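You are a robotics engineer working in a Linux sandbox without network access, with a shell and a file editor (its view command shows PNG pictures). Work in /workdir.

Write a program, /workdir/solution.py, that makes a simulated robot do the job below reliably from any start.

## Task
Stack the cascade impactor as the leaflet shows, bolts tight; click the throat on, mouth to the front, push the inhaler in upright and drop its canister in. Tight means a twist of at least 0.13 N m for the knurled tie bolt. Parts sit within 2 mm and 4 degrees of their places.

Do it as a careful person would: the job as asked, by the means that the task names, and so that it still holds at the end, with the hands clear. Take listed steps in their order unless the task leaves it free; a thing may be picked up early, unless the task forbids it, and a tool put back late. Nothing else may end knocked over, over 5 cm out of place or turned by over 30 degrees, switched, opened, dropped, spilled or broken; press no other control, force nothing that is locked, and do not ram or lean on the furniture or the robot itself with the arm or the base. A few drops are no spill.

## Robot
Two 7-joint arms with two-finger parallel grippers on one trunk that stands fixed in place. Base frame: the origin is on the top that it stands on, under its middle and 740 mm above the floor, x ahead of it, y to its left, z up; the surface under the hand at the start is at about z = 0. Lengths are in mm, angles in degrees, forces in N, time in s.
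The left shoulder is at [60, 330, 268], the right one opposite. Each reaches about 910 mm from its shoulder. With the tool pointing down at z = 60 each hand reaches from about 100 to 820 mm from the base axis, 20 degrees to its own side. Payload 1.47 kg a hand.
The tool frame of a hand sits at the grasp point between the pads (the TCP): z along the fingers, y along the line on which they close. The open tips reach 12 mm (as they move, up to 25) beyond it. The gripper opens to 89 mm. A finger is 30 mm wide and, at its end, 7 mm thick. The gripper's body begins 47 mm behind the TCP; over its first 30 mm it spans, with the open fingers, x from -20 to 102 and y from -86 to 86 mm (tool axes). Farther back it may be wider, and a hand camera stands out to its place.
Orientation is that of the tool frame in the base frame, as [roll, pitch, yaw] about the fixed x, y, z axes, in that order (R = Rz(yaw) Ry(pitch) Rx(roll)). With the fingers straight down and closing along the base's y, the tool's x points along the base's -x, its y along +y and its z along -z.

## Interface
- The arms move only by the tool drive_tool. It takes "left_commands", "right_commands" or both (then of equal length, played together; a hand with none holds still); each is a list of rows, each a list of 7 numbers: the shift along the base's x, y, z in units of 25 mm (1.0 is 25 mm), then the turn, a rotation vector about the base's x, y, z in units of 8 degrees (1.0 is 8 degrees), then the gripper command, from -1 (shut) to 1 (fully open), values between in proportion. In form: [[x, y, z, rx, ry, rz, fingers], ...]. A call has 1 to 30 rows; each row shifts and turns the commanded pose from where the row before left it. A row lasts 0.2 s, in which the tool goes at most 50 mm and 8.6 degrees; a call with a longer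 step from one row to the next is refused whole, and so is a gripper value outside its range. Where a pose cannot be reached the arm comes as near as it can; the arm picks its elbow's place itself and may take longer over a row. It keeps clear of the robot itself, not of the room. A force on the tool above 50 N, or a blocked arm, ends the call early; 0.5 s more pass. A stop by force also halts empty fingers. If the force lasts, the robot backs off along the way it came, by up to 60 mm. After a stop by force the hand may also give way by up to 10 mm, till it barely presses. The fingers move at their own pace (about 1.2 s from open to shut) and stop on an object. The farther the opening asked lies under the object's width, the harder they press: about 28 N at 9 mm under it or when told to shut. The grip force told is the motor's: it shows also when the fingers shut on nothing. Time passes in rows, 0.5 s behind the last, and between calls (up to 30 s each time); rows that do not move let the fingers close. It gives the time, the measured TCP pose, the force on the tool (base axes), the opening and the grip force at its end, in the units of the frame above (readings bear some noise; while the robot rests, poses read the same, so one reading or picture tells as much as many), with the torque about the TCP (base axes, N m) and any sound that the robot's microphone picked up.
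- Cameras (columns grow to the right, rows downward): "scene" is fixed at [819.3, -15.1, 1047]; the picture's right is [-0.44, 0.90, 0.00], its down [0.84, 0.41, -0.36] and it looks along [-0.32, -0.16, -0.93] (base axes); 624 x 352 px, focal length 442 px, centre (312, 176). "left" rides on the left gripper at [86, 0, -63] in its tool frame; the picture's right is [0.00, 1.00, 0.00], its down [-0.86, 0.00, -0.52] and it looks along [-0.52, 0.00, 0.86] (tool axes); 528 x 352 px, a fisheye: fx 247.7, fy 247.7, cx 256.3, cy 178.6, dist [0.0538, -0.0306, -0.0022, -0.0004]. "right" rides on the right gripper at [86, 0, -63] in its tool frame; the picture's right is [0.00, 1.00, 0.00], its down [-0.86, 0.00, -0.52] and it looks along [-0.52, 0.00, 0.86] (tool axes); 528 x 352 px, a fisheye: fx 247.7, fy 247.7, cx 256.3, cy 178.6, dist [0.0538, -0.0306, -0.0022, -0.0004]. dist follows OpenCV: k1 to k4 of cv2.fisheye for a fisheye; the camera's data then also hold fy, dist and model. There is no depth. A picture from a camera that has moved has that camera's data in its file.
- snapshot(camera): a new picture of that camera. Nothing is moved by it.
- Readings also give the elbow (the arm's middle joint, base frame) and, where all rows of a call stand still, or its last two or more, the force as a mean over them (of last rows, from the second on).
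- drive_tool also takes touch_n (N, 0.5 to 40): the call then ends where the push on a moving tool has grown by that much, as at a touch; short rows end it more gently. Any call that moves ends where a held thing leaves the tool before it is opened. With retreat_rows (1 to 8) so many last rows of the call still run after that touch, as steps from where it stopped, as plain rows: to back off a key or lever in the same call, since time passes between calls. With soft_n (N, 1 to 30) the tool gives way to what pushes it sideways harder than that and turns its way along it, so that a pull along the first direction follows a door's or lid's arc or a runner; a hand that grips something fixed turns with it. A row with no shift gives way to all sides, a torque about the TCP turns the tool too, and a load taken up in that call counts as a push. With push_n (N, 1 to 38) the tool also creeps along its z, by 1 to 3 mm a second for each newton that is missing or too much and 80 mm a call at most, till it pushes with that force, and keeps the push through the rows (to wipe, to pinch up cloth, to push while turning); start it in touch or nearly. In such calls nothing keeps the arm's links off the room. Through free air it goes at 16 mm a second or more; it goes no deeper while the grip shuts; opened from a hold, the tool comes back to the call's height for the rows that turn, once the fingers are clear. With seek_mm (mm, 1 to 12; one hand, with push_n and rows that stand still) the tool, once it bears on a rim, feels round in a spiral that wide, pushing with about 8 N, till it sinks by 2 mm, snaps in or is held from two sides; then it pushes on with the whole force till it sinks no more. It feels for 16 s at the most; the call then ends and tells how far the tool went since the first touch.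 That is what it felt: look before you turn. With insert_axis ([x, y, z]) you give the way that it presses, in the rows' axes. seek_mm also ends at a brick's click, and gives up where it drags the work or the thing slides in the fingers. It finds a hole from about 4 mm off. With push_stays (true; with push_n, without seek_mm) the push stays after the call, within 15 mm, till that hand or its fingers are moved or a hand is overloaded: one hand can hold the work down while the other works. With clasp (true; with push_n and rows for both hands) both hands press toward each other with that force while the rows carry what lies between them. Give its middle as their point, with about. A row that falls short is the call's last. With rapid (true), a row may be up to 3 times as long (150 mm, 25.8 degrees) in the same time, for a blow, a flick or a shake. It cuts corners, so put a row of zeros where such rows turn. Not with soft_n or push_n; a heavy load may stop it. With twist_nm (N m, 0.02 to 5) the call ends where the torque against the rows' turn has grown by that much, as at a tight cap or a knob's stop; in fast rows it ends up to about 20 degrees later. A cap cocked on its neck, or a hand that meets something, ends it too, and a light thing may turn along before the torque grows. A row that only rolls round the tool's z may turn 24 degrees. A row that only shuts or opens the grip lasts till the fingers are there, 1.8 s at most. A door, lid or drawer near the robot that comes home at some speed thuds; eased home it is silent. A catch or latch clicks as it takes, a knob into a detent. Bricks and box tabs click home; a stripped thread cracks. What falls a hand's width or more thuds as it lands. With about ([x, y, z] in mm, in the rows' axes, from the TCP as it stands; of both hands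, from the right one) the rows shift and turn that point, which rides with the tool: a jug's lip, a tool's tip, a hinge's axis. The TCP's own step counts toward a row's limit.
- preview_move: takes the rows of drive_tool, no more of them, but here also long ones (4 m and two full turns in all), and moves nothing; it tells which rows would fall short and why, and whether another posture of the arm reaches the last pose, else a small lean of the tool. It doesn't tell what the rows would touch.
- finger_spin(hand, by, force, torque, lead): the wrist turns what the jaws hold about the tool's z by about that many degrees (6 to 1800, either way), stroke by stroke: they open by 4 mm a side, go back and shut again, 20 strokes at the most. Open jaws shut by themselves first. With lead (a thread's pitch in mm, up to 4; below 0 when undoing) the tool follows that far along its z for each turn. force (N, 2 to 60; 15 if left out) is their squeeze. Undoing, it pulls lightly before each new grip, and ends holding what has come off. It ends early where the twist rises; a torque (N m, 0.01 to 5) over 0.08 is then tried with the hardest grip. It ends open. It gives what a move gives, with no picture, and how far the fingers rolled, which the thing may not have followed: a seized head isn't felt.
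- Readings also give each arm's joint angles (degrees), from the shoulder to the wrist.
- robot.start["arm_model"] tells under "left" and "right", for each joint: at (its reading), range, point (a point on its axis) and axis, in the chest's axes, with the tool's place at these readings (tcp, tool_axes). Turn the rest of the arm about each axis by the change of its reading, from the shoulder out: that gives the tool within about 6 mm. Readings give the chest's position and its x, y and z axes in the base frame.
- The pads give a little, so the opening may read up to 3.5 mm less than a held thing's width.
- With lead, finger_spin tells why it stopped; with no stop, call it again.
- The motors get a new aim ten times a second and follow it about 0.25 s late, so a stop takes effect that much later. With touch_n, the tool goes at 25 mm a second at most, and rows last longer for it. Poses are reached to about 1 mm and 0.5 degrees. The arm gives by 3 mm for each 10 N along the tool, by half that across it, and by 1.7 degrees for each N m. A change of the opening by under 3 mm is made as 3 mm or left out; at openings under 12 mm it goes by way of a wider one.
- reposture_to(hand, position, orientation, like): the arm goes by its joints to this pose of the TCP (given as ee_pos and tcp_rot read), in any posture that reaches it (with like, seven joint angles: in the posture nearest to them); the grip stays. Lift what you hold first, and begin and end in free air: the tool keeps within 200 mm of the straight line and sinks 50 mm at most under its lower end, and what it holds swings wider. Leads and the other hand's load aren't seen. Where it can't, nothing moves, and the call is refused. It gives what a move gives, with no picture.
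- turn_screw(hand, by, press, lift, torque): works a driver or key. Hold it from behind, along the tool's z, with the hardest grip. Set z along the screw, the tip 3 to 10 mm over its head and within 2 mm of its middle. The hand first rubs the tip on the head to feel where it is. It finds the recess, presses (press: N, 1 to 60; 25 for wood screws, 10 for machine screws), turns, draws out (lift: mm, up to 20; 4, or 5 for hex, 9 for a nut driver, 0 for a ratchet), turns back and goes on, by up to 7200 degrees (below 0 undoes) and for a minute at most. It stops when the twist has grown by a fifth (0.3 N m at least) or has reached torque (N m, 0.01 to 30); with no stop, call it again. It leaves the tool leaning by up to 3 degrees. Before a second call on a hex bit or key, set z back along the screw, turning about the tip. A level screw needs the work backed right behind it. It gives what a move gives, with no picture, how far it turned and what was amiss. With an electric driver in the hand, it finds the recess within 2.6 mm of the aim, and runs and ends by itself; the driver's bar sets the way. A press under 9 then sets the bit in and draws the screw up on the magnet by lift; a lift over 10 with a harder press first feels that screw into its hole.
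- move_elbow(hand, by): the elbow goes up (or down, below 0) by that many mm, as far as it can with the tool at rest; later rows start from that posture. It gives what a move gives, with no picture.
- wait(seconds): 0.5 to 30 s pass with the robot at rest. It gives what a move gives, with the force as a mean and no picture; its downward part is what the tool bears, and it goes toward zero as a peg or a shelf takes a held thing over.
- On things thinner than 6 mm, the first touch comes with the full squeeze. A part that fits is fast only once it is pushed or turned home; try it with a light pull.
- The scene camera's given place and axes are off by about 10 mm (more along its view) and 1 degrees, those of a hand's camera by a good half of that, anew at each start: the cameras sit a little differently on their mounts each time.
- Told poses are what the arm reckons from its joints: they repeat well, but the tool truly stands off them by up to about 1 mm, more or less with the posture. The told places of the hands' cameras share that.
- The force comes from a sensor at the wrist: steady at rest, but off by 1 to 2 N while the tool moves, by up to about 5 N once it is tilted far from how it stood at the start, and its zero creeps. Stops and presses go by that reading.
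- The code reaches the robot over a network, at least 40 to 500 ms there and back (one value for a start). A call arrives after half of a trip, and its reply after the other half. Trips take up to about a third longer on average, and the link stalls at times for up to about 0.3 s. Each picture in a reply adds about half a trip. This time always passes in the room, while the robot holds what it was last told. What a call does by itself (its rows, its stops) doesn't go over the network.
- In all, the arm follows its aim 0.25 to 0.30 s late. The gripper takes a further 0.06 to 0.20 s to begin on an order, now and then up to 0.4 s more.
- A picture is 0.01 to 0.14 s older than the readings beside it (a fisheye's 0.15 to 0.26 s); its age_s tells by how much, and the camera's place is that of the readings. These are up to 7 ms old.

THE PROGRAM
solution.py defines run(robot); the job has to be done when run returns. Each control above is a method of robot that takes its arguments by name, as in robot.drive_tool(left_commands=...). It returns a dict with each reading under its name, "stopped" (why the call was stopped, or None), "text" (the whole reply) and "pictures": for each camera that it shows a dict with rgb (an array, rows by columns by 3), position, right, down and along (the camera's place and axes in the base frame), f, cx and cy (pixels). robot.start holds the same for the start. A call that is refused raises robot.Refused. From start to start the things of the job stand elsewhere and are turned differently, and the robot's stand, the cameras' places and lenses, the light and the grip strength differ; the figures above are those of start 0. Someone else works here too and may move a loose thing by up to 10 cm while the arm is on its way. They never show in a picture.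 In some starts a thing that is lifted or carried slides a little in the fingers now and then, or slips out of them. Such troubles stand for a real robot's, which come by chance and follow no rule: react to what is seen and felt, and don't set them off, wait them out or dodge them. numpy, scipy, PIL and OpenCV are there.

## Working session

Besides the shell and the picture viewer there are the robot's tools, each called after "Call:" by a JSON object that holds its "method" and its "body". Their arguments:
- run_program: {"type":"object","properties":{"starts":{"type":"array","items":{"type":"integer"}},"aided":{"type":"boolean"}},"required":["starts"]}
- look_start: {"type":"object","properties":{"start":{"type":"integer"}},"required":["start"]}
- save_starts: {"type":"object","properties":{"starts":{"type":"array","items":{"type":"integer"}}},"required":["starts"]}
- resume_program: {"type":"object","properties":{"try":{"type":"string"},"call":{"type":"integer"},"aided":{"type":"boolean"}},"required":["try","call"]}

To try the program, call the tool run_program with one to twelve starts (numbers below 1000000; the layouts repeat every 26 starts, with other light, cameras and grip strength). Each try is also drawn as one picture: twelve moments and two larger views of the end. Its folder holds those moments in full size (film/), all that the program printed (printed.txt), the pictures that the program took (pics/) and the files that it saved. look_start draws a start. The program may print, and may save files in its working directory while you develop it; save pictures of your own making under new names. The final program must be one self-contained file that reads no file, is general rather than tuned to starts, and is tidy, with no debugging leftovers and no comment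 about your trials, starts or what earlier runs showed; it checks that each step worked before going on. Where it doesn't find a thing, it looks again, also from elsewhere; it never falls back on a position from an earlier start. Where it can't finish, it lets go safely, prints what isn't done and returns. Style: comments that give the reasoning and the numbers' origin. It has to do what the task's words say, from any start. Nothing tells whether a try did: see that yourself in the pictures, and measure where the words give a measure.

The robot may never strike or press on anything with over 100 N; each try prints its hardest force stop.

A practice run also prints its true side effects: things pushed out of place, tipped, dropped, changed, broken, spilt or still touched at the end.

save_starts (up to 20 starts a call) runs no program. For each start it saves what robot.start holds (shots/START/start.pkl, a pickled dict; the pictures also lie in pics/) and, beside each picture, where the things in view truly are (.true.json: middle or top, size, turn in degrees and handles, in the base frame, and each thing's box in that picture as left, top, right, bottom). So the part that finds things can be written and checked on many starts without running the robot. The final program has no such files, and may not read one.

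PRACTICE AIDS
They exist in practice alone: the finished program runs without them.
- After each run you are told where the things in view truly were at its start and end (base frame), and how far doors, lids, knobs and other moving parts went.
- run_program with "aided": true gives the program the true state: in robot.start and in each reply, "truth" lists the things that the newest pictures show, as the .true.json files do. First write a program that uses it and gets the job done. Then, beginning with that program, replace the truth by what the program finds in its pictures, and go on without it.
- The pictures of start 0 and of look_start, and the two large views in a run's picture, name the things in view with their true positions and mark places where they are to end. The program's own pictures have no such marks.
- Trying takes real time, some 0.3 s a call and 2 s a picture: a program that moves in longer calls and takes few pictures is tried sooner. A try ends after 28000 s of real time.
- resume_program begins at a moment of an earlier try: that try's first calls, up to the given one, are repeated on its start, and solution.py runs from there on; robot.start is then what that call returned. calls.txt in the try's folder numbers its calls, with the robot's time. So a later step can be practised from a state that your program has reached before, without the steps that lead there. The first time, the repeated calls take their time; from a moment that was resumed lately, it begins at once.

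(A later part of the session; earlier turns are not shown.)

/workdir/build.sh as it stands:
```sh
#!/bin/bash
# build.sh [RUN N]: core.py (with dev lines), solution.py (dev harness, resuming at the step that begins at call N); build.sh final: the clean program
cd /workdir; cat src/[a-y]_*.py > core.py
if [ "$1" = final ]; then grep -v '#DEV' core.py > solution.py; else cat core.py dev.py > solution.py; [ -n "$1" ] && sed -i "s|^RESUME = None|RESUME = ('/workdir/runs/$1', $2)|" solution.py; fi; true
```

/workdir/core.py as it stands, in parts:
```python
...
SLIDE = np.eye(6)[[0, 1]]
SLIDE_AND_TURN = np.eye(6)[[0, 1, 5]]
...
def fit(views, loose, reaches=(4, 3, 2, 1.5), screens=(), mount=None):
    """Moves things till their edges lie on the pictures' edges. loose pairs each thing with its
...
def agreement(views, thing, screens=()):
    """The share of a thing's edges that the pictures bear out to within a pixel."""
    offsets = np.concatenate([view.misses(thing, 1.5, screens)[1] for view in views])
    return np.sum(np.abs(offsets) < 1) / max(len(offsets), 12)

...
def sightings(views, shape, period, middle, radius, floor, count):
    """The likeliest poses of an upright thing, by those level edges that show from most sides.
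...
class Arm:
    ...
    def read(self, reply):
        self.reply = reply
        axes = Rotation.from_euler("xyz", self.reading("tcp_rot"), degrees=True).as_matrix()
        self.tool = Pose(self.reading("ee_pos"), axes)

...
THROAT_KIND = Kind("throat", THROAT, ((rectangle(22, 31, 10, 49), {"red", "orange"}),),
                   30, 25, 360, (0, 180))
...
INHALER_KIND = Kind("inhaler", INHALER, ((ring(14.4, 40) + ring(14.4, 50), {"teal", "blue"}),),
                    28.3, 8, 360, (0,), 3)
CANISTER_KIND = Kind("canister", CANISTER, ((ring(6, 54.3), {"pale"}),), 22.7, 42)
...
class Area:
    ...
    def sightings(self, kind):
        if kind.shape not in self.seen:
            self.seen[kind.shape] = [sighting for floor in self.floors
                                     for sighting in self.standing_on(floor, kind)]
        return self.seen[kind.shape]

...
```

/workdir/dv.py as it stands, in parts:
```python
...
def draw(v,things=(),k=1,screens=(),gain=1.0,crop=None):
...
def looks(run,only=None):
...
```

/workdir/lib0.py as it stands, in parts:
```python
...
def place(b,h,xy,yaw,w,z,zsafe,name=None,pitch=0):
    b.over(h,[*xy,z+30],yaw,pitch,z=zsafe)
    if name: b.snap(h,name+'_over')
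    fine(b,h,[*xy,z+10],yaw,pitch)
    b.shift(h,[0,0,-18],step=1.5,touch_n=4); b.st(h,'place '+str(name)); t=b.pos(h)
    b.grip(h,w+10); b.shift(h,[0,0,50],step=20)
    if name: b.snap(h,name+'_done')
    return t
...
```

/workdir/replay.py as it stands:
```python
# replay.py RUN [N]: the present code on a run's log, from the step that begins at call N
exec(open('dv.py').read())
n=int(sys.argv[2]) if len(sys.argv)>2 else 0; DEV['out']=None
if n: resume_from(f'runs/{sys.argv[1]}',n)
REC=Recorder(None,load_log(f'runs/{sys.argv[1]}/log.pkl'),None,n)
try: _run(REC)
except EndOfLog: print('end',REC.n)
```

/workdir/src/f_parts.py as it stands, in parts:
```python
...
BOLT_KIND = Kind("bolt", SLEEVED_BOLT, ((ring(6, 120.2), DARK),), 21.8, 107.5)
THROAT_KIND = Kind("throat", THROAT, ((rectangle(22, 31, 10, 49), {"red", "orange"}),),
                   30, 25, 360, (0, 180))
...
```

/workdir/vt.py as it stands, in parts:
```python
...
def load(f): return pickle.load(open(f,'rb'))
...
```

```bash
cd /workdir && cat > t21.py <<'E'
exec(open('dv.py').read())
for r in sys.argv[1:]:
    L=looks(r); V=[v for v in L.values() if v.step=='find the parts' and v.side=='left'][:3]
    mid=V[1].tool.place.copy(); mid[2]=0
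    for kind in (THROAT_KIND,INHALER_KIND,CANISTER_KIND):
        out=[]
        for t,s in sightings(V,kind.shape,kind.period,mid,180,8.0,3):
            fit(V,[(t,SLIDE_AND_TURN if kind.period else SLIDE)],(3,2,1.5))
            out.append('%s %.0f s%.2f a%.2f'%(t.place[:2].round(),t.yaw,s,agreement(V,t)))
        print(r,kind.name,' | '.join(out))
E
python3 t21.py 030_start101 030_start102 030_start103 030_start104; ls runs | tail -40 | tr '\n' ' '
```

```text
030_start101 throat [411. 173.] 5 s0.84 a0.95 | [432. 175.] -174 s0.61 a0.62 | [446. 176.] -175 s0.44 a0.50
030_start101 inhaler [543.  65.] 5 s0.82 a0.97 | [526. 161.] -243 s0.47 a0.41 | [417. 173.] -91 s0.40 a0.41
030_start101 canister [530. 161.] 0 s0.97 a0.90 | [544.  64.] 0 s0.95 a0.65 | [434. 110.] 0 s0.41 a0.55
030_start102 throat [443. 164.] 7 s0.83 a0.96 | [463. 167.] -172 s0.61 a0.63 | [477. 169.] -173 s0.43 a0.53
030_start102 inhaler [578.  60.] 8 s0.83 a0.97 | [562. 154.] -60 s0.45 a0.41 | [449. 165.] -87 s0.39 a0.39
030_start102 canister [562. 156.] 0 s0.98 a0.90 | [579.  60.] 0 s0.94 a0.53 | [488. 107.] 0 s0.37 a0.49
030_start103 throat [443. 177.] 3 s0.79 a0.88 | [464. 178.] -176 s0.54 a0.67 | [478. 179.] -177 s0.39 a0.52
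030_start103 inhaler [571.  63.] 3 s0.78 a0.90 | [563. 157.] -121 s0.48 a0.28 | [449. 176.] -82 s0.39 a0.31
030_start103 canister [561. 160.] 0 s0.97 a0.89 | [571.  62.] 0 s0.94 a0.62 | [465. 114.] 0 s0.41 a0.36
030_start104 throat [434. 172.] 5 s0.83 a0.95 | [455. 174.] -175 s0.58 a0.70 | [469. 176.] -174 s0.44 a0.51
030_start104 inhaler [565.  62.] 5 s0.80 a0.90 | [552. 158.] -133 s0.50 a0.22 | [440. 172.] -81 s0.38 a0.34
030_start104 canister [553. 159.] 0 s0.97 a0.92 | [565.  61.] 0 s0.95 a0.53 | [463. 169.] 0 s0.40 a0.41
013_start0 014_start0 015_start0 016_start0 017_start0 017_start11 017_start17 017_start6 018_start0 018_start11 018_start17 018_start28 018_start39 018_start50 018_start6 018_start77 019_start0 019_start11 019_start2 019_start6 020_start11 021_start0 021_start11 021_start2 021_start6 022_start0 023_start11 024_start0 024_start11 024_start2 024_start6 025_start0 026_start0 027_start0 028_start0 029_start0 030_start101 030_start102 030_start103 030_start104 
```

```bash
cd /workdir && sed -i 's/rectangle(22, 31, 10, 49)/rectangle(22, 31, 10, 49.8)/' src/f_parts.py && ./build.sh && for s in 101 102; do python3 replay.py 030_start$s 2>&1 | tail -n +11 | cut -c1-150; done; for s in 102 103 104; do grep plates runs/030_start$s/trace.txt; done
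```

```text
[27 49] located orange stage [ 445.69 -252.6     8.  ] 0.00 0.91 0.88
[27 49] located red stage [ 533.37 -339.43    8.  ] 0.00 0.91 0.94
[27 49] located cone [436.94  77.98   8.  ] 5.41 0.79 0.88
[27 49] located throat [411.18 173.05   8.  ] 5.30 0.84 0.95
[27 49] located inhaler [543.14  64.54   8.  ] 4.71 0.81 0.97
[27 49] located bolt [405.27 235.9    8.  ] 0.00 0.86 0.97
[27 49] located bolt [465.1  241.57   8.  ] 0.00 0.73 0.97
[27 49] located canister [529.85 160.91   8.  ] 0.00 0.98 0.91
[27 49] located filter [600.22 193.47   8.  ] 0.00 0.98 0.94
[27 49] located cup [606.43 125.86   8.  ] 0.00 0.97 0.95
[27 49] located cup [612.7   57.99   8.  ] 0.00 0.97 0.93
[27 49] located cup [ 620.93 -424.91    8.  ] 0.00 0.97 0.82
[27 49] located cup [ 620.72 -253.65    8.  ] 0.00 0.97 0.87
[27 49] located cup [ 620.69 -339.32    8.  ] 0.00 0.97 0.86
[27 49] STEP put the filter on the base
[27 49] plan filter left [  0. 165.   0.   0.] 315 79.20
REPLAY DIFFERS at 31 snapshot ['camera'] drive_tool ['left_commands']
end 31
[25 46] located cone [471.89  69.97   8.  ] 7.29 0.82 0.87
[25 46] located throat [442.82 163.99   8.  ] 7.31 0.83 0.96
[25 46] located inhaler [578.31  60.35   8.  ] 7.88 0.84 0.97
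[25 46] located bolt [434.52 226.52   8.  ] 0.00 0.86 0.98
[25 46] located bolt [494.05 234.16   8.  ] 0.00 0.74 0.98
[25 46] located canister [561.58 156.05   8.  ] 0.00 0.97 0.91
[25 46] located filter [630.84 190.91   8.  ] 0.00 0.98 0.92
[25 46] located cup [639.49 123.5    8.  ] 0.00 0.97 0.95
[25 46] located cup [ 612.04 -327.1     8.  ] 0.00 0.97 0.68
[25 46] located cup [647.96  56.11   8.  ] 0.00 0.97 0.95
[25 46] located cup [ 603.4  -241.47    8.  ] 0.00 0.97 0.69
[25 46] located cup [ 621.07 -411.79    8.  ] 0.00 0.96 0.67
[25 46] STEP put the filter on the base
[25 46] plan filter left [  0. 165.   0.   0.] 315 79.20
REPLAY DIFFERS at 29 snapshot ['camera'] drive_tool ['left_commands']
end 29
[0 0] plates [0.78 0.74 0.94]
[0 0] plates [0.77 0.73 1.02]
[0 0] plates [0.76 0.69 0.99]
```

Call:
{"method": "run_program", "body": {"starts": [101,102,103,105]}}

```text
start 101: the program ran to its end; ended at 1327 s after 913 calls; force stops 0; side effects: none; picture: runs/031_start101/film.png
truly, at the start (base frame, mm): impactor base middle [537.0, -85.0, 26.0], turned 87.0 degrees; black filter cassette middle [601.0, 193.0, 14.0], turned 95.0 degrees; purple impactor stage middle [446.0, -426.0, 19.0], turned 90.0 degrees; collection cup middle [607.0, 125.0, 14.0], turned 95.0 degrees; blue impactor stage middle [533.0, -426.0, 19.0], turned 90.0 degrees; collection cup middle [614.0, 58.0, 14.0], turned 95.0 degrees; green impactor stage middle [446.0, -340.0, 19.0], turned 90.0 degrees; collection cup middle [620.0, -255.0, 14.0], turned 90.0 degrees; yellow impactor stage middle [533.0, -254.0, 19.0], turned 90.0 degrees; collection cup middle [620.0, -340.0, 14.0], turned 90.0 degrees; orange impactor stage middle [446.0, -254.0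, 19.0], turned 90.0 degrees; collection cup middle [620.0, -425.0, 14.0], turned 90.0 degrees; red impactor stage middle [533.0, -340.0, 19.0], turned 90.0 degrees; inlet cone middle [438.0, 78.0, 26.0], turned 95.0 degrees; test inhaler middle [536.0, 64.0, 36.0], turned 95.0 degrees; test canister middle [531.0, 161.0, 36.0], turned 95.0 degrees
truly, at the end (base frame, mm): impactor base middle [538.0, -84.0, 26.0], turned 89.0 degrees; purple impactor stage middle [550.0, -84.0, 31.0], turned 164.0 degrees; blue impactor stage middle [550.0, -83.0, 49.0], turned 164.0 degrees; green impactor stage middle [550.0, -83.0, 67.0], turned 119.0 degrees; yellow impactor stage middle [549.0, -83.0, 85.0], turned 104.0 degrees; orange impactor stage middle [549.0, -83.0, 103.0], turned 104.0 degrees; red impactor stage middle [550.0, -83.0, 121.0], turned 118.0 degrees; inlet cone middle [549.0, -84.0, 145.0], turned 89.0 degrees; test inhaler middle [592.0, -84.0, 199.0], turned 90.0 degrees; test canister middle [602.0, -84.0, 213.0], turned 80.0 degrees; knurled tie bolt middle [550.0, -41.0, 103.0], turned -66.0 degrees; knurled tie bolt middle [549.0, -127.0, 103.0], turned -2.0 degrees; throat middle [559.0, -84.0, 175.0], turned 89.0 degrees; impactor leaflet middle [267.0, -293.0, 133.0], turned 97.0 degrees; stage board middle [530.0, -340.0, 4.0], turned 90.0 degrees; inlet board middle [510.0, 147.0, 33.0], turned 95.0 degrees
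The bolts bear 0.18 and 0.19 N m.
The impactor is assembled.
calls 913 real 2268 cpu 31

start 102: the program ran to its end; ended at 498 s after 399 calls; force stops 0; side effects: none; picture: runs/031_start102/film.png
truly, at the start (base frame, mm): impactor base middle [492.0, -114.0, 26.0], turned 92.0 degrees; black filter cassette middle [630.0, 191.0, 14.0], turned 97.0 degrees; purple impactor stage middle [448.0, -431.0, 19.0], turned 96.0 degrees; collection cup middle [639.0, 123.0, 14.0], turned 97.0 degrees; blue impactor stage middle [534.0, -421.0, 19.0], turned 96.0 degrees; collection cup middle [647.0, 56.0, 14.0], turned 97.0 degrees; green impactor stage middle [439.0, -345.0, 19.0], turned 96.0 degrees; collection cup middle [603.0, -242.0, 14.0], turned 96.0 degrees; yellow impactor stage middle [516.0, -250.0, 19.0], turned 96.0 degrees; collection cup middle [612.0, -327.0, 14.0], turned 96.0 degrees; orange impactor stage middle [430.0, -259.0, 19.0], turned 96.0 degrees; collection cup middle [621.0, -411.0, 14.0], turned 96.0 degrees; red impactor stage middle [525.0, -336.0, 19.0], turned 96.0 degrees; inlet cone middle [471.0, 69.0, 26.0], turned 97.0 degrees; test inhaler middle [570.0, 59.0, 36.0], turned 97.0 degrees; test canister middle [561.0, 156.0, 36.0], turned 97.0 degrees
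truly, at the end (base frame, mm): impactor base middle [492.0, -114.0, 26.0], turned 92.0 degrees; purple impactor stage middle [504.0, -114.0, 31.0], turned 169.0 degrees; collection cup middle [639.0, 123.0, 14.0], turned 97.0 degrees; blue impactor stage middle [504.0, -113.0, 49.0], turned 173.0 degrees; collection cup middle [505.0, -112.0, 98.0], turned 87.0 degrees; green impactor stage middle [504.0, -113.0, 67.0], turned 128.0 degrees; yellow impactor stage middle [505.0, -113.0, 85.0], turned 113.0 degrees; orange impactor stage middle [359.0, -155.0, 11.0], turned 63.0 degrees; red impactor stage middle [525.0, -336.0, 19.0], turned 96.0 degrees; inlet cone middle [471.0, 69.0, 26.0], turned 97.0 degrees; test inhaler middle [570.0, 59.0, 36.0], turned 97.0 degrees; test canister middle [561.0, 156.0, 36.0], turned 97.0 degrees; knurled tie bolt middle [434.0, 226.0, 68.0], turned 97.0 degrees; knurled tie bolt middle [493.0, 234.0, 68.0], turned 97.0 degrees; throat middle [452.0, 165.0, 36.0], turned 97.0 degrees; impactor leaflet middle [239.0, -285.0, 133.0], turned 95.0 degrees
The cup has slipped out of the fingers.
The orange stage has slipped out of the fingers.
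The orange stage is set down, to be taken anew.
The orange stage is set down, to be taken anew.
The orange stage is set down, to be taken anew.
The orange stage is set down, to be taken anew.
Stopped: the orange stage is not in its place.
Not done: stack the orange stage
calls 399 real 887 cpu 22

start 103: the program ran to its end; ended at 1833 s after 1100 calls; force stops 0; side effects: none; picture: runs/031_start103/film.png
truly, at the start (base frame, mm): impactor base middle [509.0, -116.0, 26.0], turned 108.0 degrees; black filter cassette middle [633.0, 189.0, 14.0], turned 93.0 degrees; purple impactor stage middle [451.0, -432.0, 19.0], turned 90.0 degrees; collection cup middle [636.0, 121.0, 14.0], turned 93.0 degrees; blue impactor stage middle [538.0, -431.0, 19.0], turned 90.0 degrees; collection cup middle [640.0, 53.0, 14.0], turned 93.0 degrees; green impactor stage middle [451.0, -346.0, 19.0], turned 90.0 degrees; collection cup middle [625.0, -260.0, 14.0], turned 90.0 degrees; yellow impactor stage middle [538.0, -259.0, 19.0], turned 90.0 degrees; collection cup middle [625.0, -345.0, 14.0], turned 90.0 degrees; orange impactor stage middle [451.0, -260.0, 19.0], turned 90.0 degrees; collection cup middle [625.0, -430.0, 14.0], turned 90.0 degrees; red impactor stage middle [538.0, -345.0, 19.0], turned 90.0 degrees; inlet cone middle [465.0, 80.0, 26.0], turned 93.0 degrees; test inhaler middle [562.0, 62.0, 36.0], turned 93.0 degrees; test canister middle [561.0, 159.0, 36.0], turned 93.0 degrees
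truly, at the end (base frame, mm): impactor base middle [509.0, -116.0, 26.0], turned 107.0 degrees; green impactor stage middle [522.0, -114.0, 67.0], turned 122.0 degrees; yellow impactor stage middle [522.0, -114.0, 85.0], turned 107.0 degrees; orange impactor stage middle [521.0, -114.0, 103.0], turned 107.0 degrees; red impactor stage middle [519.0, -114.0, 121.0], turned 106.0 degrees; inlet cone middle [519.0, -113.0, 145.0], turned 107.0 degrees; test inhaler middle [560.0, -100.0, 199.0], turned 106.0 degrees; test canister middle [570.0, -97.0, 213.0], turned 63.0 degrees; knurled tie bolt middle [507.0, -72.0, 103.0], turned -56.0 degrees; knurled tie bolt middle [532.0, -155.0, 103.0], turned -2.0 degrees; throat middle [529.0, -110.0, 175.0], turned 106.0 degrees; impactor leaflet middle [241.0, -356.0, 133.0], turned 96.0 degrees; stage board middle [535.0, -345.0, 4.0], turned 90.0 degrees; inlet board middle [540.0, 146.0, 33.0], turned 93.0 degrees
The blue stage has slipped out of the fingers.
The blue stage is set down, to be taken anew.
The bolts bear 0.20 and 0.16 N m.
The impactor is assembled.
calls 1100 real 3231 cpu 33

start 105: the program ran to its end; ended at 507 s after 319 calls; force stops 0; side effects: none; picture: runs/031_start105/film.png
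truly, at the start (base frame, mm): impactor base middle [527.0, -91.0, 26.0], turned 103.0 degrees; black filter cassette middle [629.0, 181.0, 14.0], turned 85.0 degrees; purple impactor stage middle [432.0, -423.0, 19.0], turned 91.0 degrees; collection cup middle [623.0, 113.0, 14.0], turned 85.0 degrees; blue impactor stage middle [519.0, -421.0, 19.0], turned 91.0 degrees; collection cup middle [617.0, 45.0, 14.0], turned 85.0 degrees; green impactor stage middle [431.0, -337.0, 19.0], turned 91.0 degrees; collection cup middle [603.0, -248.0, 14.0], turned 91.0 degrees; yellow impactor stage middle [516.0, -249.0, 19.0], turned 91.0 degrees; collection cup middle [605.0, -333.0, 14.0], turned 91.0 degrees; orange impactor stage middle [429.0, -251.0, 19.0], turned 91.0 degrees; collection cup middle [606.0, -418.0, 14.0], turned 91.0 degrees; red impactor stage middle [518.0, -335.0, 19.0], turned 91.0 degrees; inlet cone middle [448.0, 96.0, 26.0], turned 85.0 degrees; test inhaler middle [542.0, 65.0, 36.0], turned 85.0 degrees; test canister middle [554.0, 161.0, 36.0], turned 85.0 degrees
truly, at the end (base frame, mm): impactor base middle [527.0, -91.0, 26.0], turned 103.0 degrees; purple impactor stage middle [538.0, -88.0, 31.0], turned 178.0 degrees; collection cup middle [615.0, 81.0, 26.0], turned 167.0 degrees; blue impactor stage middle [539.0, -88.0, 49.0], turned 178.0 degrees; green impactor stage middle [538.0, -88.0, 67.0], turned 119.0 degrees; yellow impactor stage middle [538.0, -87.0, 85.0], turned 104.0 degrees; orange impactor stage middle [539.0, -87.0, 103.0], turned 104.0 degrees; red impactor stage middle [518.0, -335.0, 19.0], turned 91.0 degrees; inlet cone middle [448.0, 96.0, 26.0], turned 85.0 degrees; test inhaler middle [542.0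, 65.0, 36.0], turned 85.0 degrees; test canister middle [554.0, 161.0, 36.0], turned 85.0 degrees; knurled tie bolt middle [445.0, 257.0, 68.0], turned 85.0 degrees; knurled tie bolt middle [504.0, 252.0, 68.0], turned 85.0 degrees; throat middle [450.0, 193.0, 36.0], turned 85.0 degrees; inlet board middle [531.0, 151.0, 33.0], turned 85.0 degrees; impactor leaflet middle [256.0, -290.0, 133.0], turned 87.0 degrees
The cup has slipped out of the fingers.
Stopped: the cup was not found.
Not done: put a cup under the red stage
calls 319 real 839 cpu 22
```

```bash
cd /workdir && grep -n -A200 "STEP put a cup under the orange" runs/031_start102/trace.txt | cut -c1-210 | head -120
```

```text
142:[227 295] STEP put a cup under the orange stage
143-[227 295] plan cup left [  0. 150.   0.   0.] 345 114.00
144-[232 306]    see cup [-0.25  0.66  0.  ] 0.00 1.00
145-[234 307]    see cup [-0.43  0.18  0.  ] 0.00 0.98
146-[239 313]    gripped 35.60 28.40 [ 0.16 -0.53 -0.2 ]
147-[240 313]    see cup [ 0.2  -0.04  0.  ] 0.00 0.97
148-[243 317]    see cup [ 0.06 -0.05 -0.  ] 0.00 0.87
149-[243 317]    stack [ 502.34 -114.64] 2.05 0.81
150-[247 320]    see cup [ 0.05 -0.01 -0.  ] 0.00 0.82
151-[247 320]    stack [ 503.3  -113.48] 2.15 0.77
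152-[250 324]    stop stopped in row 8 (left hand): touch None 35.60
153-[250 324]    felt [ 0.15 -0.31  0.44] [-0.1  0.3  0.6]
154-[251 326]    settled [ 0.28 -0.45  0.44] tool [ 0.14  0.01 -0.  ] [-0.07 -0.07  0.1 ] [-0.5  1.4  5.5]
155-[254 329]    stack [ 503.62 -113.47] 2.13 0.76
156-[254 329]    see cup [1.47 0.15 0.  ] 0.00 0.94
157-[254 329] STEP stack the orange stage
158-[254 329] plan orange stage right [  0. 195.   0.   0.] 15 119.00
159-[259 340]    see orange stage [-0.03 -0.49  0.  ] 0.00 0.81
160-[261 341]    see orange stage [-0.02  0.    0.  ] 0.00 0.73
161-[265 347]    gripped 53.20 26.90 [-0.57  0.21  0.14]
162-[266 347]    see orange stage [-1.13 -0.32  0.  ] 0.00 0.84
163-[268 351]    stop stopped in row 5 (right hand): the held thing left the tool; the commanded pose is now the measured one None 12.00
164-[268 351] search orange stage [ 503.73 -113.57  118.9 ]
165-[275 361] located orange stage [ 354.63 -155.34    0.  ] 0.00 0.58 0.72
166-[275 361] plan orange stage right [  0. 210.   0.   0.] 0 119.00
167-[278 365]    see orange stage [-0.2   0.31  0.  ] 0.00 0.66
168-[280 366]    see orange stage [-0.42 -0.37  0.  ] 0.00 0.59
169-[283 371]    gripped 53.60 27.00 [ 0.19  0.2  -0.26]
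170-[284 371]    see orange stage [-0.43 -1.06  0.  ] 0.00 0.58
171-[288 376]    see orange stage [-0.03  0.06  0.  ] 0.00 0.64
172-[288 376]    stack [ 503.92 -114.48] 2.32 0.68
173-[290 378]    stop stopped in row 4 (right hand): touch None 53.60
174-[290 378]    felt [0.8  0.09 7.52] [-0.6 -0.3  0.8]
175-[292 380]    see orange stage [0.04 0.01 0.  ] 0.00 0.64
176-[292 380]    stack [ 504.22 -114.49] 2.22 0.66
177-[294 383]    stop stopped in row 4 (right hand): touch None 53.60
178-[294 383]    felt [ 0.95 -0.22  7.52] [-1.1  0.4  1.4]
179-[299 390]    stop stopped in row 8 (right hand): touch None 53.60
180-[301 392] plan orange stage right [  0. 210.   0.   0.] 0 119.00
181-[305 395]    see orange stage [0.98 1.17 0.  ] 0.00 0.63
182-[307 396]    see orange stage [-0.99  0.15  0.  ] 0.00 0.60
183-[310 401]    gripped 54.00 27.00 [0.12 0.13 0.44]
184-[311 401]    see orange stage [ 0.41 -0.07  0.  ] 0.00 0.54
185-[315 405]    see orange stage [ 0.11  0.   -0.  ] 0.00 0.66
186-[315 405]    stack [ 504.59 -114.42] 2.62 0.67
187-[318 409]    stop stopped in row 4 (right hand): touch None 54.00
188-[318 409]    felt [0.19 0.34 7.63] [-0.3  0.2  0.7]
189-[320 410]    see orange stage [-0.02 -0.1   0.  ] 0.00 0.57
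190-[320 410]    stack [ 504.01 -114.26] 2.41 0.66
191-[324 415]    stop stopped in row 4 (right hand): touch None 54.00
192-[324 415]    felt [-0.4   0.15  8.02] [-0.5  0.3  0.8]
193-[329 422]    stop stopped in row 8 (right hand): touch None 54.00
194-[331 424] plan orange stage right [  0. 210.   0.   0.] 0 119.00
195-[335 427]    see orange stage [1.17 0.1  0.  ] 0.00 0.57
196-[337 429]    see orange stage [-0.31 -0.71  0.  ] 0.00 0.59
197-[340 433]    gripped 53.60 27.30 [0.65 0.1  0.84]
198-[341 433]    see orange stage [ 1.07 -0.2   0.  ] 0.00 0.57
199-[345 438]    see orange stage [ 0.2  -0.28  0.  ] 0.00 0.65
200-[345 438]    stack [ 504.26 -114.51] 2.30 0.65
201-[349 442]    stop stopped in row 3 (right hand): touch None 53.60
202-[349 442]    felt [ 0.11 -0.51  7.44] [-0.6  0.1  0.9]
203-[351 443]    see orange stage [ 0.14 -0.   -0.  ] 0.00 0.62
204-[351 443]    stack [ 504.53 -114.42] 3.06 0.66
205-[355 448]    stop stopped in row 3 (right hand): touch None 53.60
206-[355 448]    felt [0.1  0.75 7.34] [-0.6 -0.1  0.7]
207-[360 455]    stop stopped in row 8 (right hand): touch None 53.60
208-[362 457] plan orange stage right [  0. 210.   0.   0.] 0 119.00
209-[366 460]    see orange stage [1.01 1.26 0.  ] 0.00 0.59
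210-[368 462]    see orange stage [-0.16 -0.71  0.  ] 0.00 0.59
211-[373 468]    gripped 53.60 27.00 [ 0.43 -0.45 -0.56]
212-[374 468]    see orange stage [-0.03 -0.83  0.  ] 0.00 0.55
213-[378 472]    see orange stage [ 0.02 -0.04 -0.  ] 0.00 0.71
214-[378 472]    stack [ 504.12 -114.41] 2.45 0.65
215-[382 477]    stop stopped in row 3 (right hand): touch None 53.60
216-[382 477]    felt [ 0.28 -0.66  7.43] [-0.6  0.2  1.3]
217-[384 478]    see orange stage [ 0.14 -0.19  0.  ] 0.00 0.69
218-[384 478]    stack [ 504.47 -114.48] 2.59 0.66
219-[388 482]    stop stopped in row 3 (right hand): touch None 53.60
220-[388 482]    felt [0.17 1.   7.63] [-0.5 -0.2  0.7]
221-[393 490]    stop stopped in row 8 (right hand): touch None 53.60
222-[395 492] TROUBLE Traceback (most recent call last):
223-  File "solution.py", line 1482, in run
224-    step()
225-    ~~~~^^
226-  File "solution.py", line 1283, in <lambda>
227-    yield f"stack the {name}", lambda: self.stack_up(stage, level)
228-                                       ~~~~~~~~~~~~~^^^^^^^^^^^^^^
229-  File "solution.py", line 1302, in stack_up
230-    self.install(part, Seat(self.stack, level * UP, max(22, 60 - level), 8), insert)
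231-    ~~~~~~~~~~~~^^^^^^^^^^^^^^^^^^^^^^^^^^^^^^^^^^^^^^^^^^^^^^^^^^^^^^^^^^^^^^^^^^^^
232-  File "solution.py", line 1240, in install
233-    raise Trouble(f"the {part.kind.name} is not in its place")
234-<run_path>.Trouble: the orange stage is not in its place
235-
```

```bash
cd /workdir && grep -A200 "STEP put a cup under the red" runs/031_start105/trace.txt | cut -c1-210 | head -24; echo; grep -A50 "STEP stack the blue" runs/031_start103/trace.txt | cut -c1-200 | head -48
```

```text
[239 372] STEP put a cup under the red stage
[239 372] plan cup left [  0. 165.   0.   0.] 315 132.00
[244 382]    see cup [-0.51  0.45  0.  ] 0.00 0.98
[246 383]    see cup [-0.42 -0.62  0.  ] 0.00 0.86
[250 389]    gripped 35.30 28.10 [-0.4   0.32  0.9 ]
[251 389]    see cup [0.19 0.23 0.  ] 0.00 0.97
[252 392]    stop stopped in row 5 (left hand): the held thing left the tool; the commanded pose is now the measured one None 0.00
[252 392] search cup [623.01 112.23 128.39]
[259 403] search cup [531.51 148.9    0.  ]
[265 412] search cup [ 515.21 -336.37    0.  ]
[273 427] search cup [538.61 -88.2    0.  ]
[279 437] search cup [623.01 112.23 128.39]
[289 458]    elbow left [ -11.   31.   50.   74.  -24.   86. -110.] [  18.   24.    7.   74.   -3.   82. -121.] None
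[290 458] search cup [531.51 148.9    0.  ]
[298 471] search cup [ 515.21 -336.37    0.  ]
[307 487] search cup [538.61 -88.2    0.  ]
[315 500] TROUBLE Traceback (most recent call last):
  File "solution.py", line 1482, in run
    step()
    ~~~~^^
  File "solution.py", line 1280, in <lambda>
    yield f"put a cup under the {name}", lambda: self.stack_up(self.next_cup(), level)
                                                 ~~~~~~~~~~~~~^^^^^^^^^^^^^^^^^^^^^^^^
  File "solution.py", line 1302, in stack_up

[96 165] STEP stack the blue stage
[96 165] plan blue stage right [  0.   165.     0.     0.05] 75 75
[100 171]    see blue stage [1.53 1.78 0.  ] 0.00 0.84
[102 173]    see blue stage [0.32 0.85 0.  ] 0.00 0.85
[107 180]    gripped 53.30 26.80 [ 0.09 -0.83  0.74]
[108 180]    see blue stage [-0.26 -0.76  0.  ] 0.00 0.90
[110 183]    stop stopped in row 1 (right hand): the held thing left the tool; the commanded pose is now the measured one None 0.00
[110 183] search blue stage [ 539.37 -423.02   74.91]
[117 195] located blue stage [ 544.41 -414.22    8.  ] 0.00 0.89 0.97
[117 195] plan blue stage right [  0.   135.     0.01   0.05] 105 75
[120 201]    see blue stage [1.59 0.39 0.  ] 0.00 0.88
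[122 202]    see blue stage [-0.02  0.35  0.  ] 0.00 0.84
[126 209]    gripped 53.30 27.50 [ 0.31 -0.11 -0.36]
[127 209]    see blue stage [-0.07  0.08  0.  ] 0.00 0.87
[131 217]    see blue stage [ 1.98 -1.89 -0.  ] 0.00 0.89
[131 217]    SLID [ 1.57 -0.14  1.42] 0.92
[135 226]    stop stopped in row 7 (right hand): touch None 53.30
[137 229] plan blue stage right [  0.   135.     0.01   0.05] 105 75
[141 233]    see blue stage [-1.42  0.11  0.  ] 0.00 0.91
[143 234]    see blue stage [0.02 0.18 0.  ] 0.00 0.84
[148 242]    gripped 53.30 27.20 [-0.11  0.02  0.54]
[149 242]    see blue stage [0.11 0.02 0.  ] 0.00 0.89
[153 250]    see blue stage [0.03 0.07 0.  ] 0.00 0.83
[153 250]    stack [ 519.72 -109.9 ] 17.88 0.88
[156 255]    stop stopped in row 8 (right hand): touch None 53.30
[156 255]    felt [ 0.12 -0.05  0.19] [-0.3 -0.6  0.5]
[157 257]    settled [0.53 0.07 0.19] tool [0.26 0.25 0.  ] [ 0.08 -0.12 -0.  ] [-0.2 -0.5  4.8]
[160 261]    stack [ 519.67 -110.18] 17.74 0.74
[160 261]    see blue stage [-0.5  -0.67  0.  ] 0.00 0.87
[160 261] STEP put a cup under the green stage
[160 261] plan cup right [  0. 180.   0.   0.] 15 78.00
[162 264]    see cup [0.64 2.21 0.  ] 0.00 1.00
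[164 266]    see cup [-0.26  0.29  0.  ] 0.00 0.98
[167 271]    gripped 36.00 27.90 [-0.09  0.41  0.  ]
[168 271]    see cup [0.03 0.04 0.  ] 0.00 0.85
[171 275]    see cup [0.45 0.27 0.  ] 0.00 0.71
[171 275]    stack [ 520.84 -110.73] 17.74 0.82
[175 281]    stop stopped in row 8 (right hand): touch None 36.00
[175 281]    felt [-0.46  0.51  0.21] [ 0.4 -0.3  0.6]
[176 283]    settled [ 0.65  0.73 -0.18] tool [1.03 0.06 0.39] [ 0.11 -0.17  0.  ] [-0.1 -0.3  5.1]
[179 287]    stack [ 521.08 -110.52] 17.65 0.81
[179 287]    see cup [ 0.63 -0.16  0.  ] 0.00 0.73
[179 287] STEP stack the green stage
[179 287] plan green stage right [  0. 180.   0.   0.] 15 83.00
[182 292]    see green stage [2.52 1.67 0.  ] 0.00 0.90
[184 294]    see green stage [0.17 0.13 0.  ] 0.00 0.86
[189 302]    gripped 54.00 27.40 [0.1  0.3  0.34]
[190 302]    see green stage [ 0.13 -0.03  0.  ] 0.00 0.83
```

```bash
cd /workdir && cat pv.py; cat rp.py; cat > t22.py <<'E'
exec(open('dv.py').read())
A=looks('031_start102'); B=looks('031_start105')
def cr(v,p,k=3,w=330,h=300): return draw(v,(),k,crop=(p,w,h))
r1=[cr(A[259],[430,-259,20],2),cr(A[278],[359,-155,12],2),cr(A[280],[359,-155,12],2),cr(A[274] if 274 in A else A[275],[359,-155,12],4)]
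ns=[n for n in B if n>252][:3]; print(ns)
r2=[cr(B[244],[623,113,14],2)]+[cr(B[n],[615,81,26],4) for n in ns]
im=np.vstack([np.hstack(r1),np.hstack(r2)])
w=np.hstack([draw(B[ns[1]]),draw(A[275])]); w=cv2.resize(w,(im.shape[1],int(w.shape[0]*im.shape[1]/w.shape[1])))
cv2.imwrite('v/a.png',np.vstack([im,w]))
E
python3 t22.py
```

```text
# raw pictures of a run, cropped round a tool point: pv.py RUN n1,n2 k ztool [gain]
exec(open('dv.py').read())
st,V=views_of(f'runs/{sys.argv[1]}/log.pkl'); want=[int(x) for x in sys.argv[2].split(',')]; K=float(sys.argv[3]); Z=float(sys.argv[4]); G=float(sys.argv[5]) if len(sys.argv)>5 else 1
ims=[]
for v in V:
    if v.n in want:
        im=draw(v,(),K,gain=G,crop=(v.tool.point([0,0,Z]),400,560)); cv2.putText(im,str(v.n),(5,20),0,.7,(255,255,255),2); ims.append(im)
cv2.imwrite('v/a.png',vt.grid(ims,min(4,len(ims))))
# pictures of a run with the believed poses drawn in:  [W= H= G=] rp.py RUN n1,n2 zoom ztool|full [nomarks]
exec(open('dv.py').read())
import os
want=[int(x) for x in sys.argv[2].split(',')]; K=float(sys.argv[3]); full=sys.argv[4]=='full'; E=os.environ.get
ims=[]
for n,v in looks(sys.argv[1],want).items():
    T=[t for t in things_of(v) if full or apart(t.place,v.tool.place)<130]
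    im=draw(v,T if len(sys.argv)<=5 else (),K,screens=T,crop=None if full else (v.tool.point([0,0,float(sys.argv[4])]),int(E('W',400)),int(E('H',500))),gain=float(E('G',1.2)))
    cv2.putText(im,str(n),(5,20),0,.7,(255,255,255),2); ims.append(im)
cv2.imwrite('v/a.png',vt.grid(ims,min(2 if full else 4,len(ims))))
[255, 257, 259]
```

View /workdir/v/a.png

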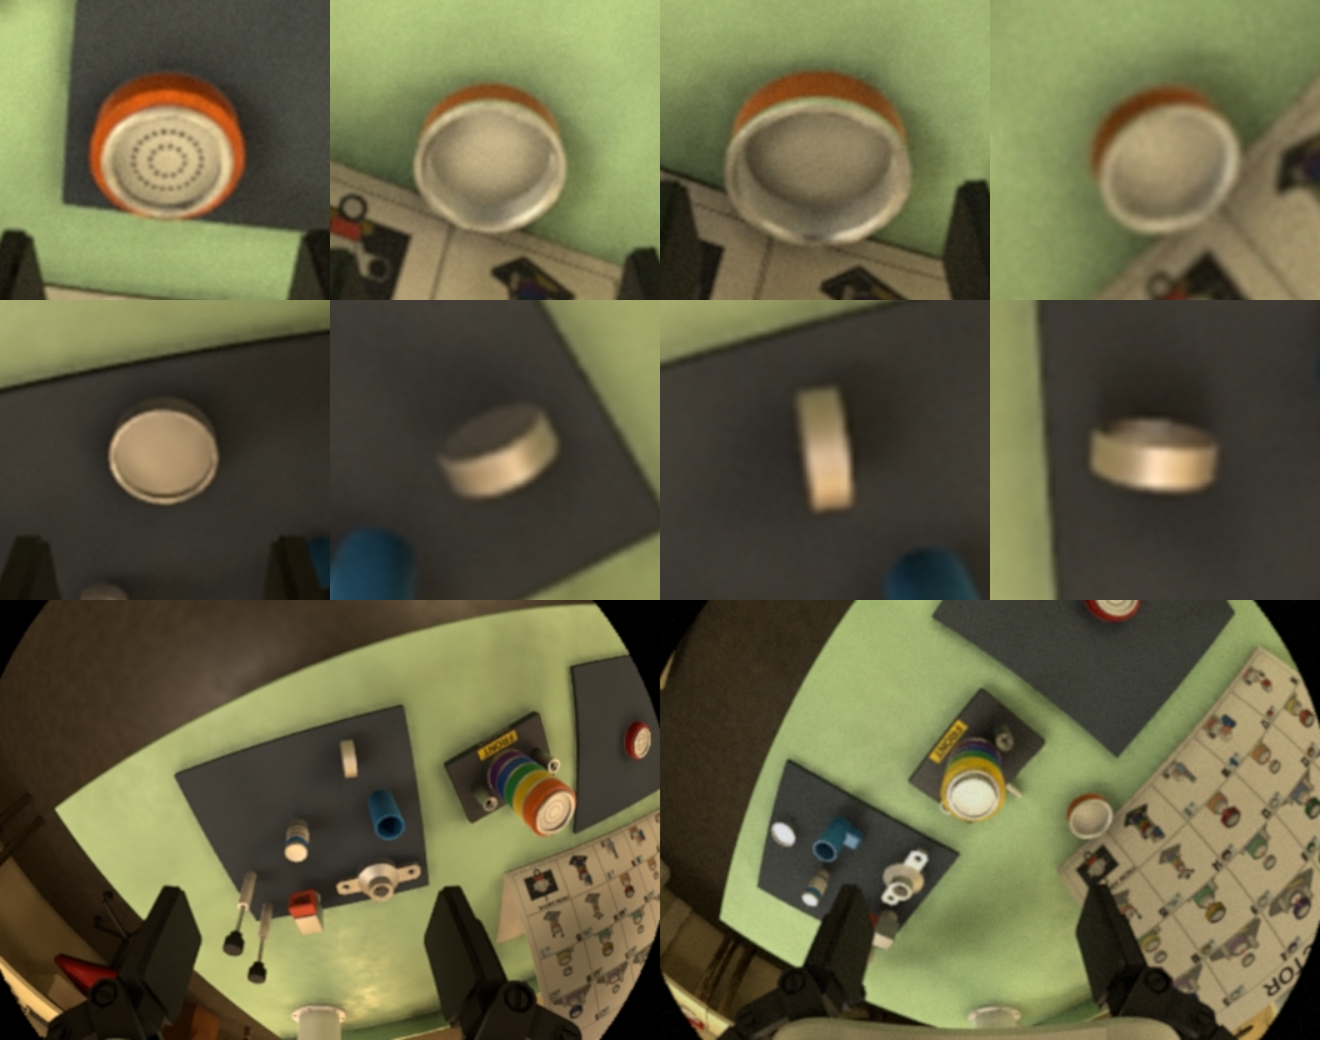

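```bash
cd /workdir && grep -B1 -A3 -h "left the tool" runs/031_start102/trace.txt | head -6 | cut -c1-170; for s in 101 102 103 105; do echo == $s; grep -E "SLID|search|REFUSED" runs/031_start$s/trace.txt | head -8 | cut -c1-150; grep STEP runs/031_start$s/trace.txt | tail -8 | tr '\n' ' '; echo; done; grep -A400 "STEP tighten" runs/031_start103/trace.txt | grep -v stack | cut -c1-260 | head -40
```

```text
[166 223]    see cup [-0.09 -0.19  0.  ] 0.00 0.95
[167 224]    stop stopped in row 3 (right hand): the held thing left the tool; the commanded pose is now the measured one None 2.80
[167 224] search cup [ 601.82 -244.32   93.13]
[174 234] located cup [ 600.48 -241.83    8.  ] 0.00 0.97 0.60
[174 234] plan cup right [  0. 195.   0.   0.] 15 96.00
--
== 101
[260 340] search cup [606.54 125.8    8.  ]
[294 380] STEP stack the red stage [318 412] STEP put the cone on [340 443] STEP put the bolts in [394 516] STEP tighten the bolts [844 1221] STEP click the throat on [870 1258] STEP push the inhaler in [890 1290] STEP drop the canister in [912 1323] STEP take the hands away 
== 102
[167 224] search cup [ 601.82 -244.32   93.13]
[181 241] search cup [ 600.23 -242.53    8.  ]
[268 351] search orange stage [ 503.73 -113.57  118.9 ]
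[72 118] STEP put a cup under the blue stage [95 144] STEP stack the blue stage [115 168] STEP put a cup under the green stage [135 190] STEP stack the green stage [157 215] STEP put a cup under the yellow stage [208 274] STEP stack the yellow stage [227 295] STEP put a cup under the orange stage [254 329] STEP stack the orange stage 
== 103
[110 183] search blue stage [ 539.37 -423.02   74.91]
[131 217]    SLID [ 1.57 -0.14  1.42] 0.92
[318 484] STEP stack the red stage [342 520] STEP put the cone on [366 559] STEP put the bolts in [415 637] STEP tighten the bolts [1032 1712] STEP click the throat on [1056 1754] STEP push the inhaler in [1078 1792] STEP drop the canister in [1099 1827] STEP take the hands away 
== 105
[252 392] search cup [623.01 112.23 128.39]
[259 403] search cup [531.51 148.9    0.  ]
[265 412] search cup [ 515.21 -336.37    0.  ]
[273 427] search cup [538.61 -88.2    0.  ]
[279 437] search cup [623.01 112.23 128.39]
[290 458] search cup [531.51 148.9    0.  ]
[298 471] search cup [ 515.21 -336.37    0.  ]
[307 487] search cup [538.61 -88.2    0.  ]
[92 164] STEP stack the blue stage [113 194] STEP put a cup under the green stage [132 220] STEP stack the green stage [153 250] STEP put a cup under the yellow stage [171 273] STEP stack the yellow stage [193 302] STEP put a cup under the orange stage [217 339] STEP stack the orange stage [239 372] STEP put a cup under the red stage 
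[415 637] STEP tighten the bolts
[421 652]    head [ 0.41 44.73 48.54] 0.79 77.19
[451 739]    head [ 0.36 44.43 43.08] 0.82 77.63
[455 751]    head [  0.02 -42.76  48.7 ] 0.86 87.38
[487 842]    head [  0.04 -42.46  42.88] 0.87 86.83
[491 854]    head [ 0.23 44.49 43.52] 0.86 77.41
[537 924]    twists [-0.02 -0.01 -0.02 -0.01 -0.01  0.   -0.01 -0.02  0.    0.02 -0.01  0.    0.02  0.02  0.02  0.03  0.05  0.05] [0.2 0.  0.1] 28.20
[551 948]    twists [0.05 0.06 0.07 0.09] [1.5 1.9 0.4] 28.10
[557 962]    head [  0.1  -42.83  43.24] 0.88 87.12
[599 1025]    twists [ 0.    0.   -0.01  0.01  0.01  0.04  0.04  0.03  0.04  0.04  0.05  0.05  0.04  0.06  0.05  0.2   0.08] [-1.  -0.4  0.9] 27.80
[605 1036]    head [ 0.45 44.29 42.57] 0.88 77.11
[651 1106]    twists [0.09 0.09 0.07 0.1  0.1  0.09 0.07 0.1  0.09 0.11 0.08 0.1  0.09 0.09 0.11 0.1  0.12 0.07] [-1.   0.4  0.7] 28.10
[693 1171]    twists [0.1  0.11 0.09 0.1  0.09 0.09 0.11 0.06 0.11 0.1  0.11 0.1  0.11 0.09 0.12 0.08 0.1  0.1 ] [-0.6 -0.1  0.8] 28.10
[735 1235]    twists [0.1  0.11 0.12 0.08 0.11 0.11 0.09 0.11 0.1  0.11 0.13 0.06 0.13 0.12 0.06 0.12 0.23 0.12] [1.  1.7 0.4] 27.90
[745 1253]    twists [0.23 0.23] [-1.1  0.4  0.8] 27.30
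[751 1267]    head [ -0.26 -42.48  42.49] 0.87 87.18
[795 1334]    twists [ 0.16  0.05  0.08  0.2  -0.    0.01  0.1  -0.01  0.04  0.1  -0.03  0.05  0.11  0.05  0.1   0.19  0.04  0.09] [-3.5 -2.1  2.1] 28.30
[833 1393]    twists [0.12 0.04 0.14 0.18 0.1  0.17 0.22 0.06 0.1  0.22 0.11 0.16 0.28 0.02 0.24 0.19] [-1.2 -1.8  1.6] 28.00
[839 1404]    head [ 0.23 44.12 42.09] 0.92 77.35
[852 1424]    twists [0.2  0.22] [-0.5 -0.8  0.3] 27.90
[858 1438]    head [ -0.2  -42.78  42.72] 0.88 86.72
[904 1509]    twists [ 0.14  0.06  0.23  0.16  0.05  0.01  0.12 -0.02  0.05  0.14  0.1   0.07  0.15  0.    0.07  0.14 -0.04 -0.01] [-0.9 -1.5  0.3] 27.90
[946 1575]    twists [ 0.17  0.04  0.06  0.13  0.03  0.05  0.13 -0.    0.07  0.1  -0.03  0.08  0.14 -0.01  0.05  0.13 -0.05  0.1 ] [-2.2 -2.3  0.9] 27.90
[988 1642]    twists [ 0.1   0.    0.05  0.2   0.02  0.06  0.13 -0.01  0.08  0.13 -0.03  0.09  0.12  0.05  0.07  0.19  0.1   0.04] [ 0.  -0.5  0.9] 28.20
[1030 1708]    twists [ 0.13  0.    0.04  0.17 -0.02  0.07  0.08 -0.02  0.03  0.11 -0.02  0.04  0.1   0.   -0.02  0.15  0.05  0.04] [-0.3 -0.8  0.8] 28.10
[1032 1712] STEP click the throat on
[1032 1712] plan throat left [  0.  180.    0.    0.1] 0 179.40
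[1036 1720]    see throat [ 1.34 -0.33  0.  ] -0.35 0.95
[1038 1722]    see throat [ 0.06 -0.25  0.  ] 0.07 0.98
[1041 1728]    gripped 30.00 27.80 [ 0.04 -0.11  0.28]
[1042 1728]    see throat [-0.06 -0.3   0.  ] 0.00 0.93
[1046 1734]    see throat [-0.17  0.17 -0.  ] 0.00 0.86
[1046 1734]    see cone [-0.43  0.42  0.  ] -1.70 0.74
[1050 1742]    stop stopped in row 12 (left hand): touch None 30.00
[1050 1742]    felt [-0.07  0.9   7.83] [-0.3  0.2 -0.4]
[1051 1745]    settled [-0.34  0.93  1.12] tool [-0.34 -0.13  6.7 ] [-0.16 -0.15  0.  ] [-1.5  1.6  4.7]
[1052 1748]    pushed 10 0.91 [-0.9  0.7  8.7]
[1053 1750]    stop None snap 30.00
[1053 1750]    pushed 18 -0.30 [-2.   2.5 17.1]
[1056 1754]    see cone [-0.31  0.3   0.  ] 0.67 0.64
```

```bash
cd /workdir; grep -A400 "STEP tighten" runs/031_start101/trace.txt | grep -E "head|twists|stop" | cut -c1-200 | head -30; cat xb.sh; cat exp2.py | head -50; python3 - <<'E'
import json
t=json.load(open('/workdir/shots/0/pics/000_left.true.json'))
print({k:v for k,v in t.items() if k!='things'}); print([x for x in t['things'] if 'bolt' in x['name']][:1])
E
```

```text
[401 532]    head [-0.   43.22 49.44] 0.83 58.69
[433 612]    head [-0.08 43.27 43.38] 0.73 59.02
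[437 623]    head [ -0.47 -43.99  48.65] 0.59 67.15
[469 703]    head [  0.16 -44.33  44.45] 0.87 67.38
[473 714]    head [-0.09 43.38 44.78] 0.90 58.70
[519 772]    twists [-0.03 -0.04 -0.02 -0.02 -0.03 -0.01 -0.03 -0.03 -0.03  0.   -0.02  0.01  0.02  0.03  0.04  0.03  0.04  0.04] [ 3.  -1.9 -0.2] 27.70
[535 795]    twists [0.05 0.04 0.   0.08 0.08] [ 0.1 -0.4 -0.2] 27.50
[541 808]    head [  0.64 -44.35  44.29] 0.86 66.74
[583 862]    twists [-0.01 -0.01  0.01  0.    0.01  0.02  0.04  0.03  0.03  0.03  0.05  0.04  0.04  0.06  0.04  0.18  0.07] [-0.2 -0.5  0.1] 27.90
[589 871]    head [-0.11 43.22 43.43] 0.92 58.55
[634 930]    twists [0.09 0.1  0.1  0.11 0.08 0.1  0.11 0.09 0.1  0.09 0.09 0.09 0.03 0.09 0.09 0.06 0.11 0.1 ] [ 2.3 -1.6 -0.1] 27.90
[676 986]    twists [0.13 0.1  0.12 0.14 0.06 0.15 0.14 0.11 0.14 0.12 0.1  0.15 0.09 0.13 0.12 0.12 0.14 0.12] [ 2.5 -0.8  0. ] 28.00
[718 1043]    twists [0.08 0.13 0.09 0.1  0.13 0.08 0.11 0.13 0.07 0.1  0.11 0.1  0.1  0.05 0.08 0.11 0.08 0.09] [-0.1 -1.1  0. ] 27.60
[760 1101]    twists [ 0.12  0.08  0.11  0.12  0.07  0.13  0.13  0.1   0.11  0.12  0.11  0.13  0.06 -0.03  0.14  0.07  0.21  0.24] [ 0.5 -0.6  0. ] 27.60
[766 1111]    head [ -0.16 -43.54  43.64] 0.58 66.99
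[784 1134]    twists [0.18 0.07 0.2  0.23] [-1.8 -2.3  1. ] 27.60
[790 1147]    head [ 0.18 43.65 42.66] 0.90 58.74
[818 1184]    twists [0.08 0.13 0.21 0.07 0.15 0.19 0.09 0.18 0.24] [ 2.5 -1.8  0. ] 28.00
[824 1195]    head [ -0.26 -43.48  42.92] 0.69 66.61
[842 1218]    twists [0.23 0.08 0.19 0.23] [3.  1.7 0. ] 27.70
[864 1248]    stop stopped in row 16 (left hand): touch None 30.00
[867 1255]    stop None snap 30.00
#!/bin/bash
# xb.sh RUN N: experiment exp2.py from any call of a run
cd /workdir; cat src/[a-y]_*.py > core.py; cat core.py dev.py exp2.py > solution.py
sed -i "s|^RESUME = None|RESUME = ('/workdir/runs/$1', $2)|; s|^        resume_from(\*RESUME)|        DEV['out'] = None|; s|^    _flush()\$|    pass|; s|^        _flush()\$|        pass|" solution.py
def _run(robot):
    arm=Arm(robot,'left'); arm.asked=0; arm.stand(3); F0=arm.reading('force'); p0=arm.tool.place
    A=turn(-15*UP); ex=A[:,0]
    def rep(t): trace(t,(arm.tool.place-p0)@A+[20,0,0],(arm.reading('force')-F0)@A,arm.reading('ft_torque')@A)
    def back(dy=0,dz=0):
        arm.shift(-ex*(((arm.tool.place-p0)@A)[0]+5),3); arm.go(Pose(p0-5*ex+dy*A[:,1]+dz*UP,R0),within=0.4); rep('back')
    R0=arm.tool.axes
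    for dz in (0,-1,1):
        back(0,dz)
        for k in range(10):
            arm.drive([[*(-1.5*ex),0,0,0]]+[np.zeros(6)]*3); rep('in dz%d'%dz)
            if ((arm.reading('force')-F0)@ex)>3: break
    back()
    arm.shift(-ex*14,1.5,soft_n=1); arm.stand(3); rep('soft')
    back()
    arm.stand(20,push_n=3,soft_n=1,insert_axis=[float(x) for x in -ex]); rep('push')
    arm.stand(20,push_n=3,soft_n=1,insert_axis=[float(x) for x in -ex]); rep('push')
{'time_s': 0.0}
[]
```

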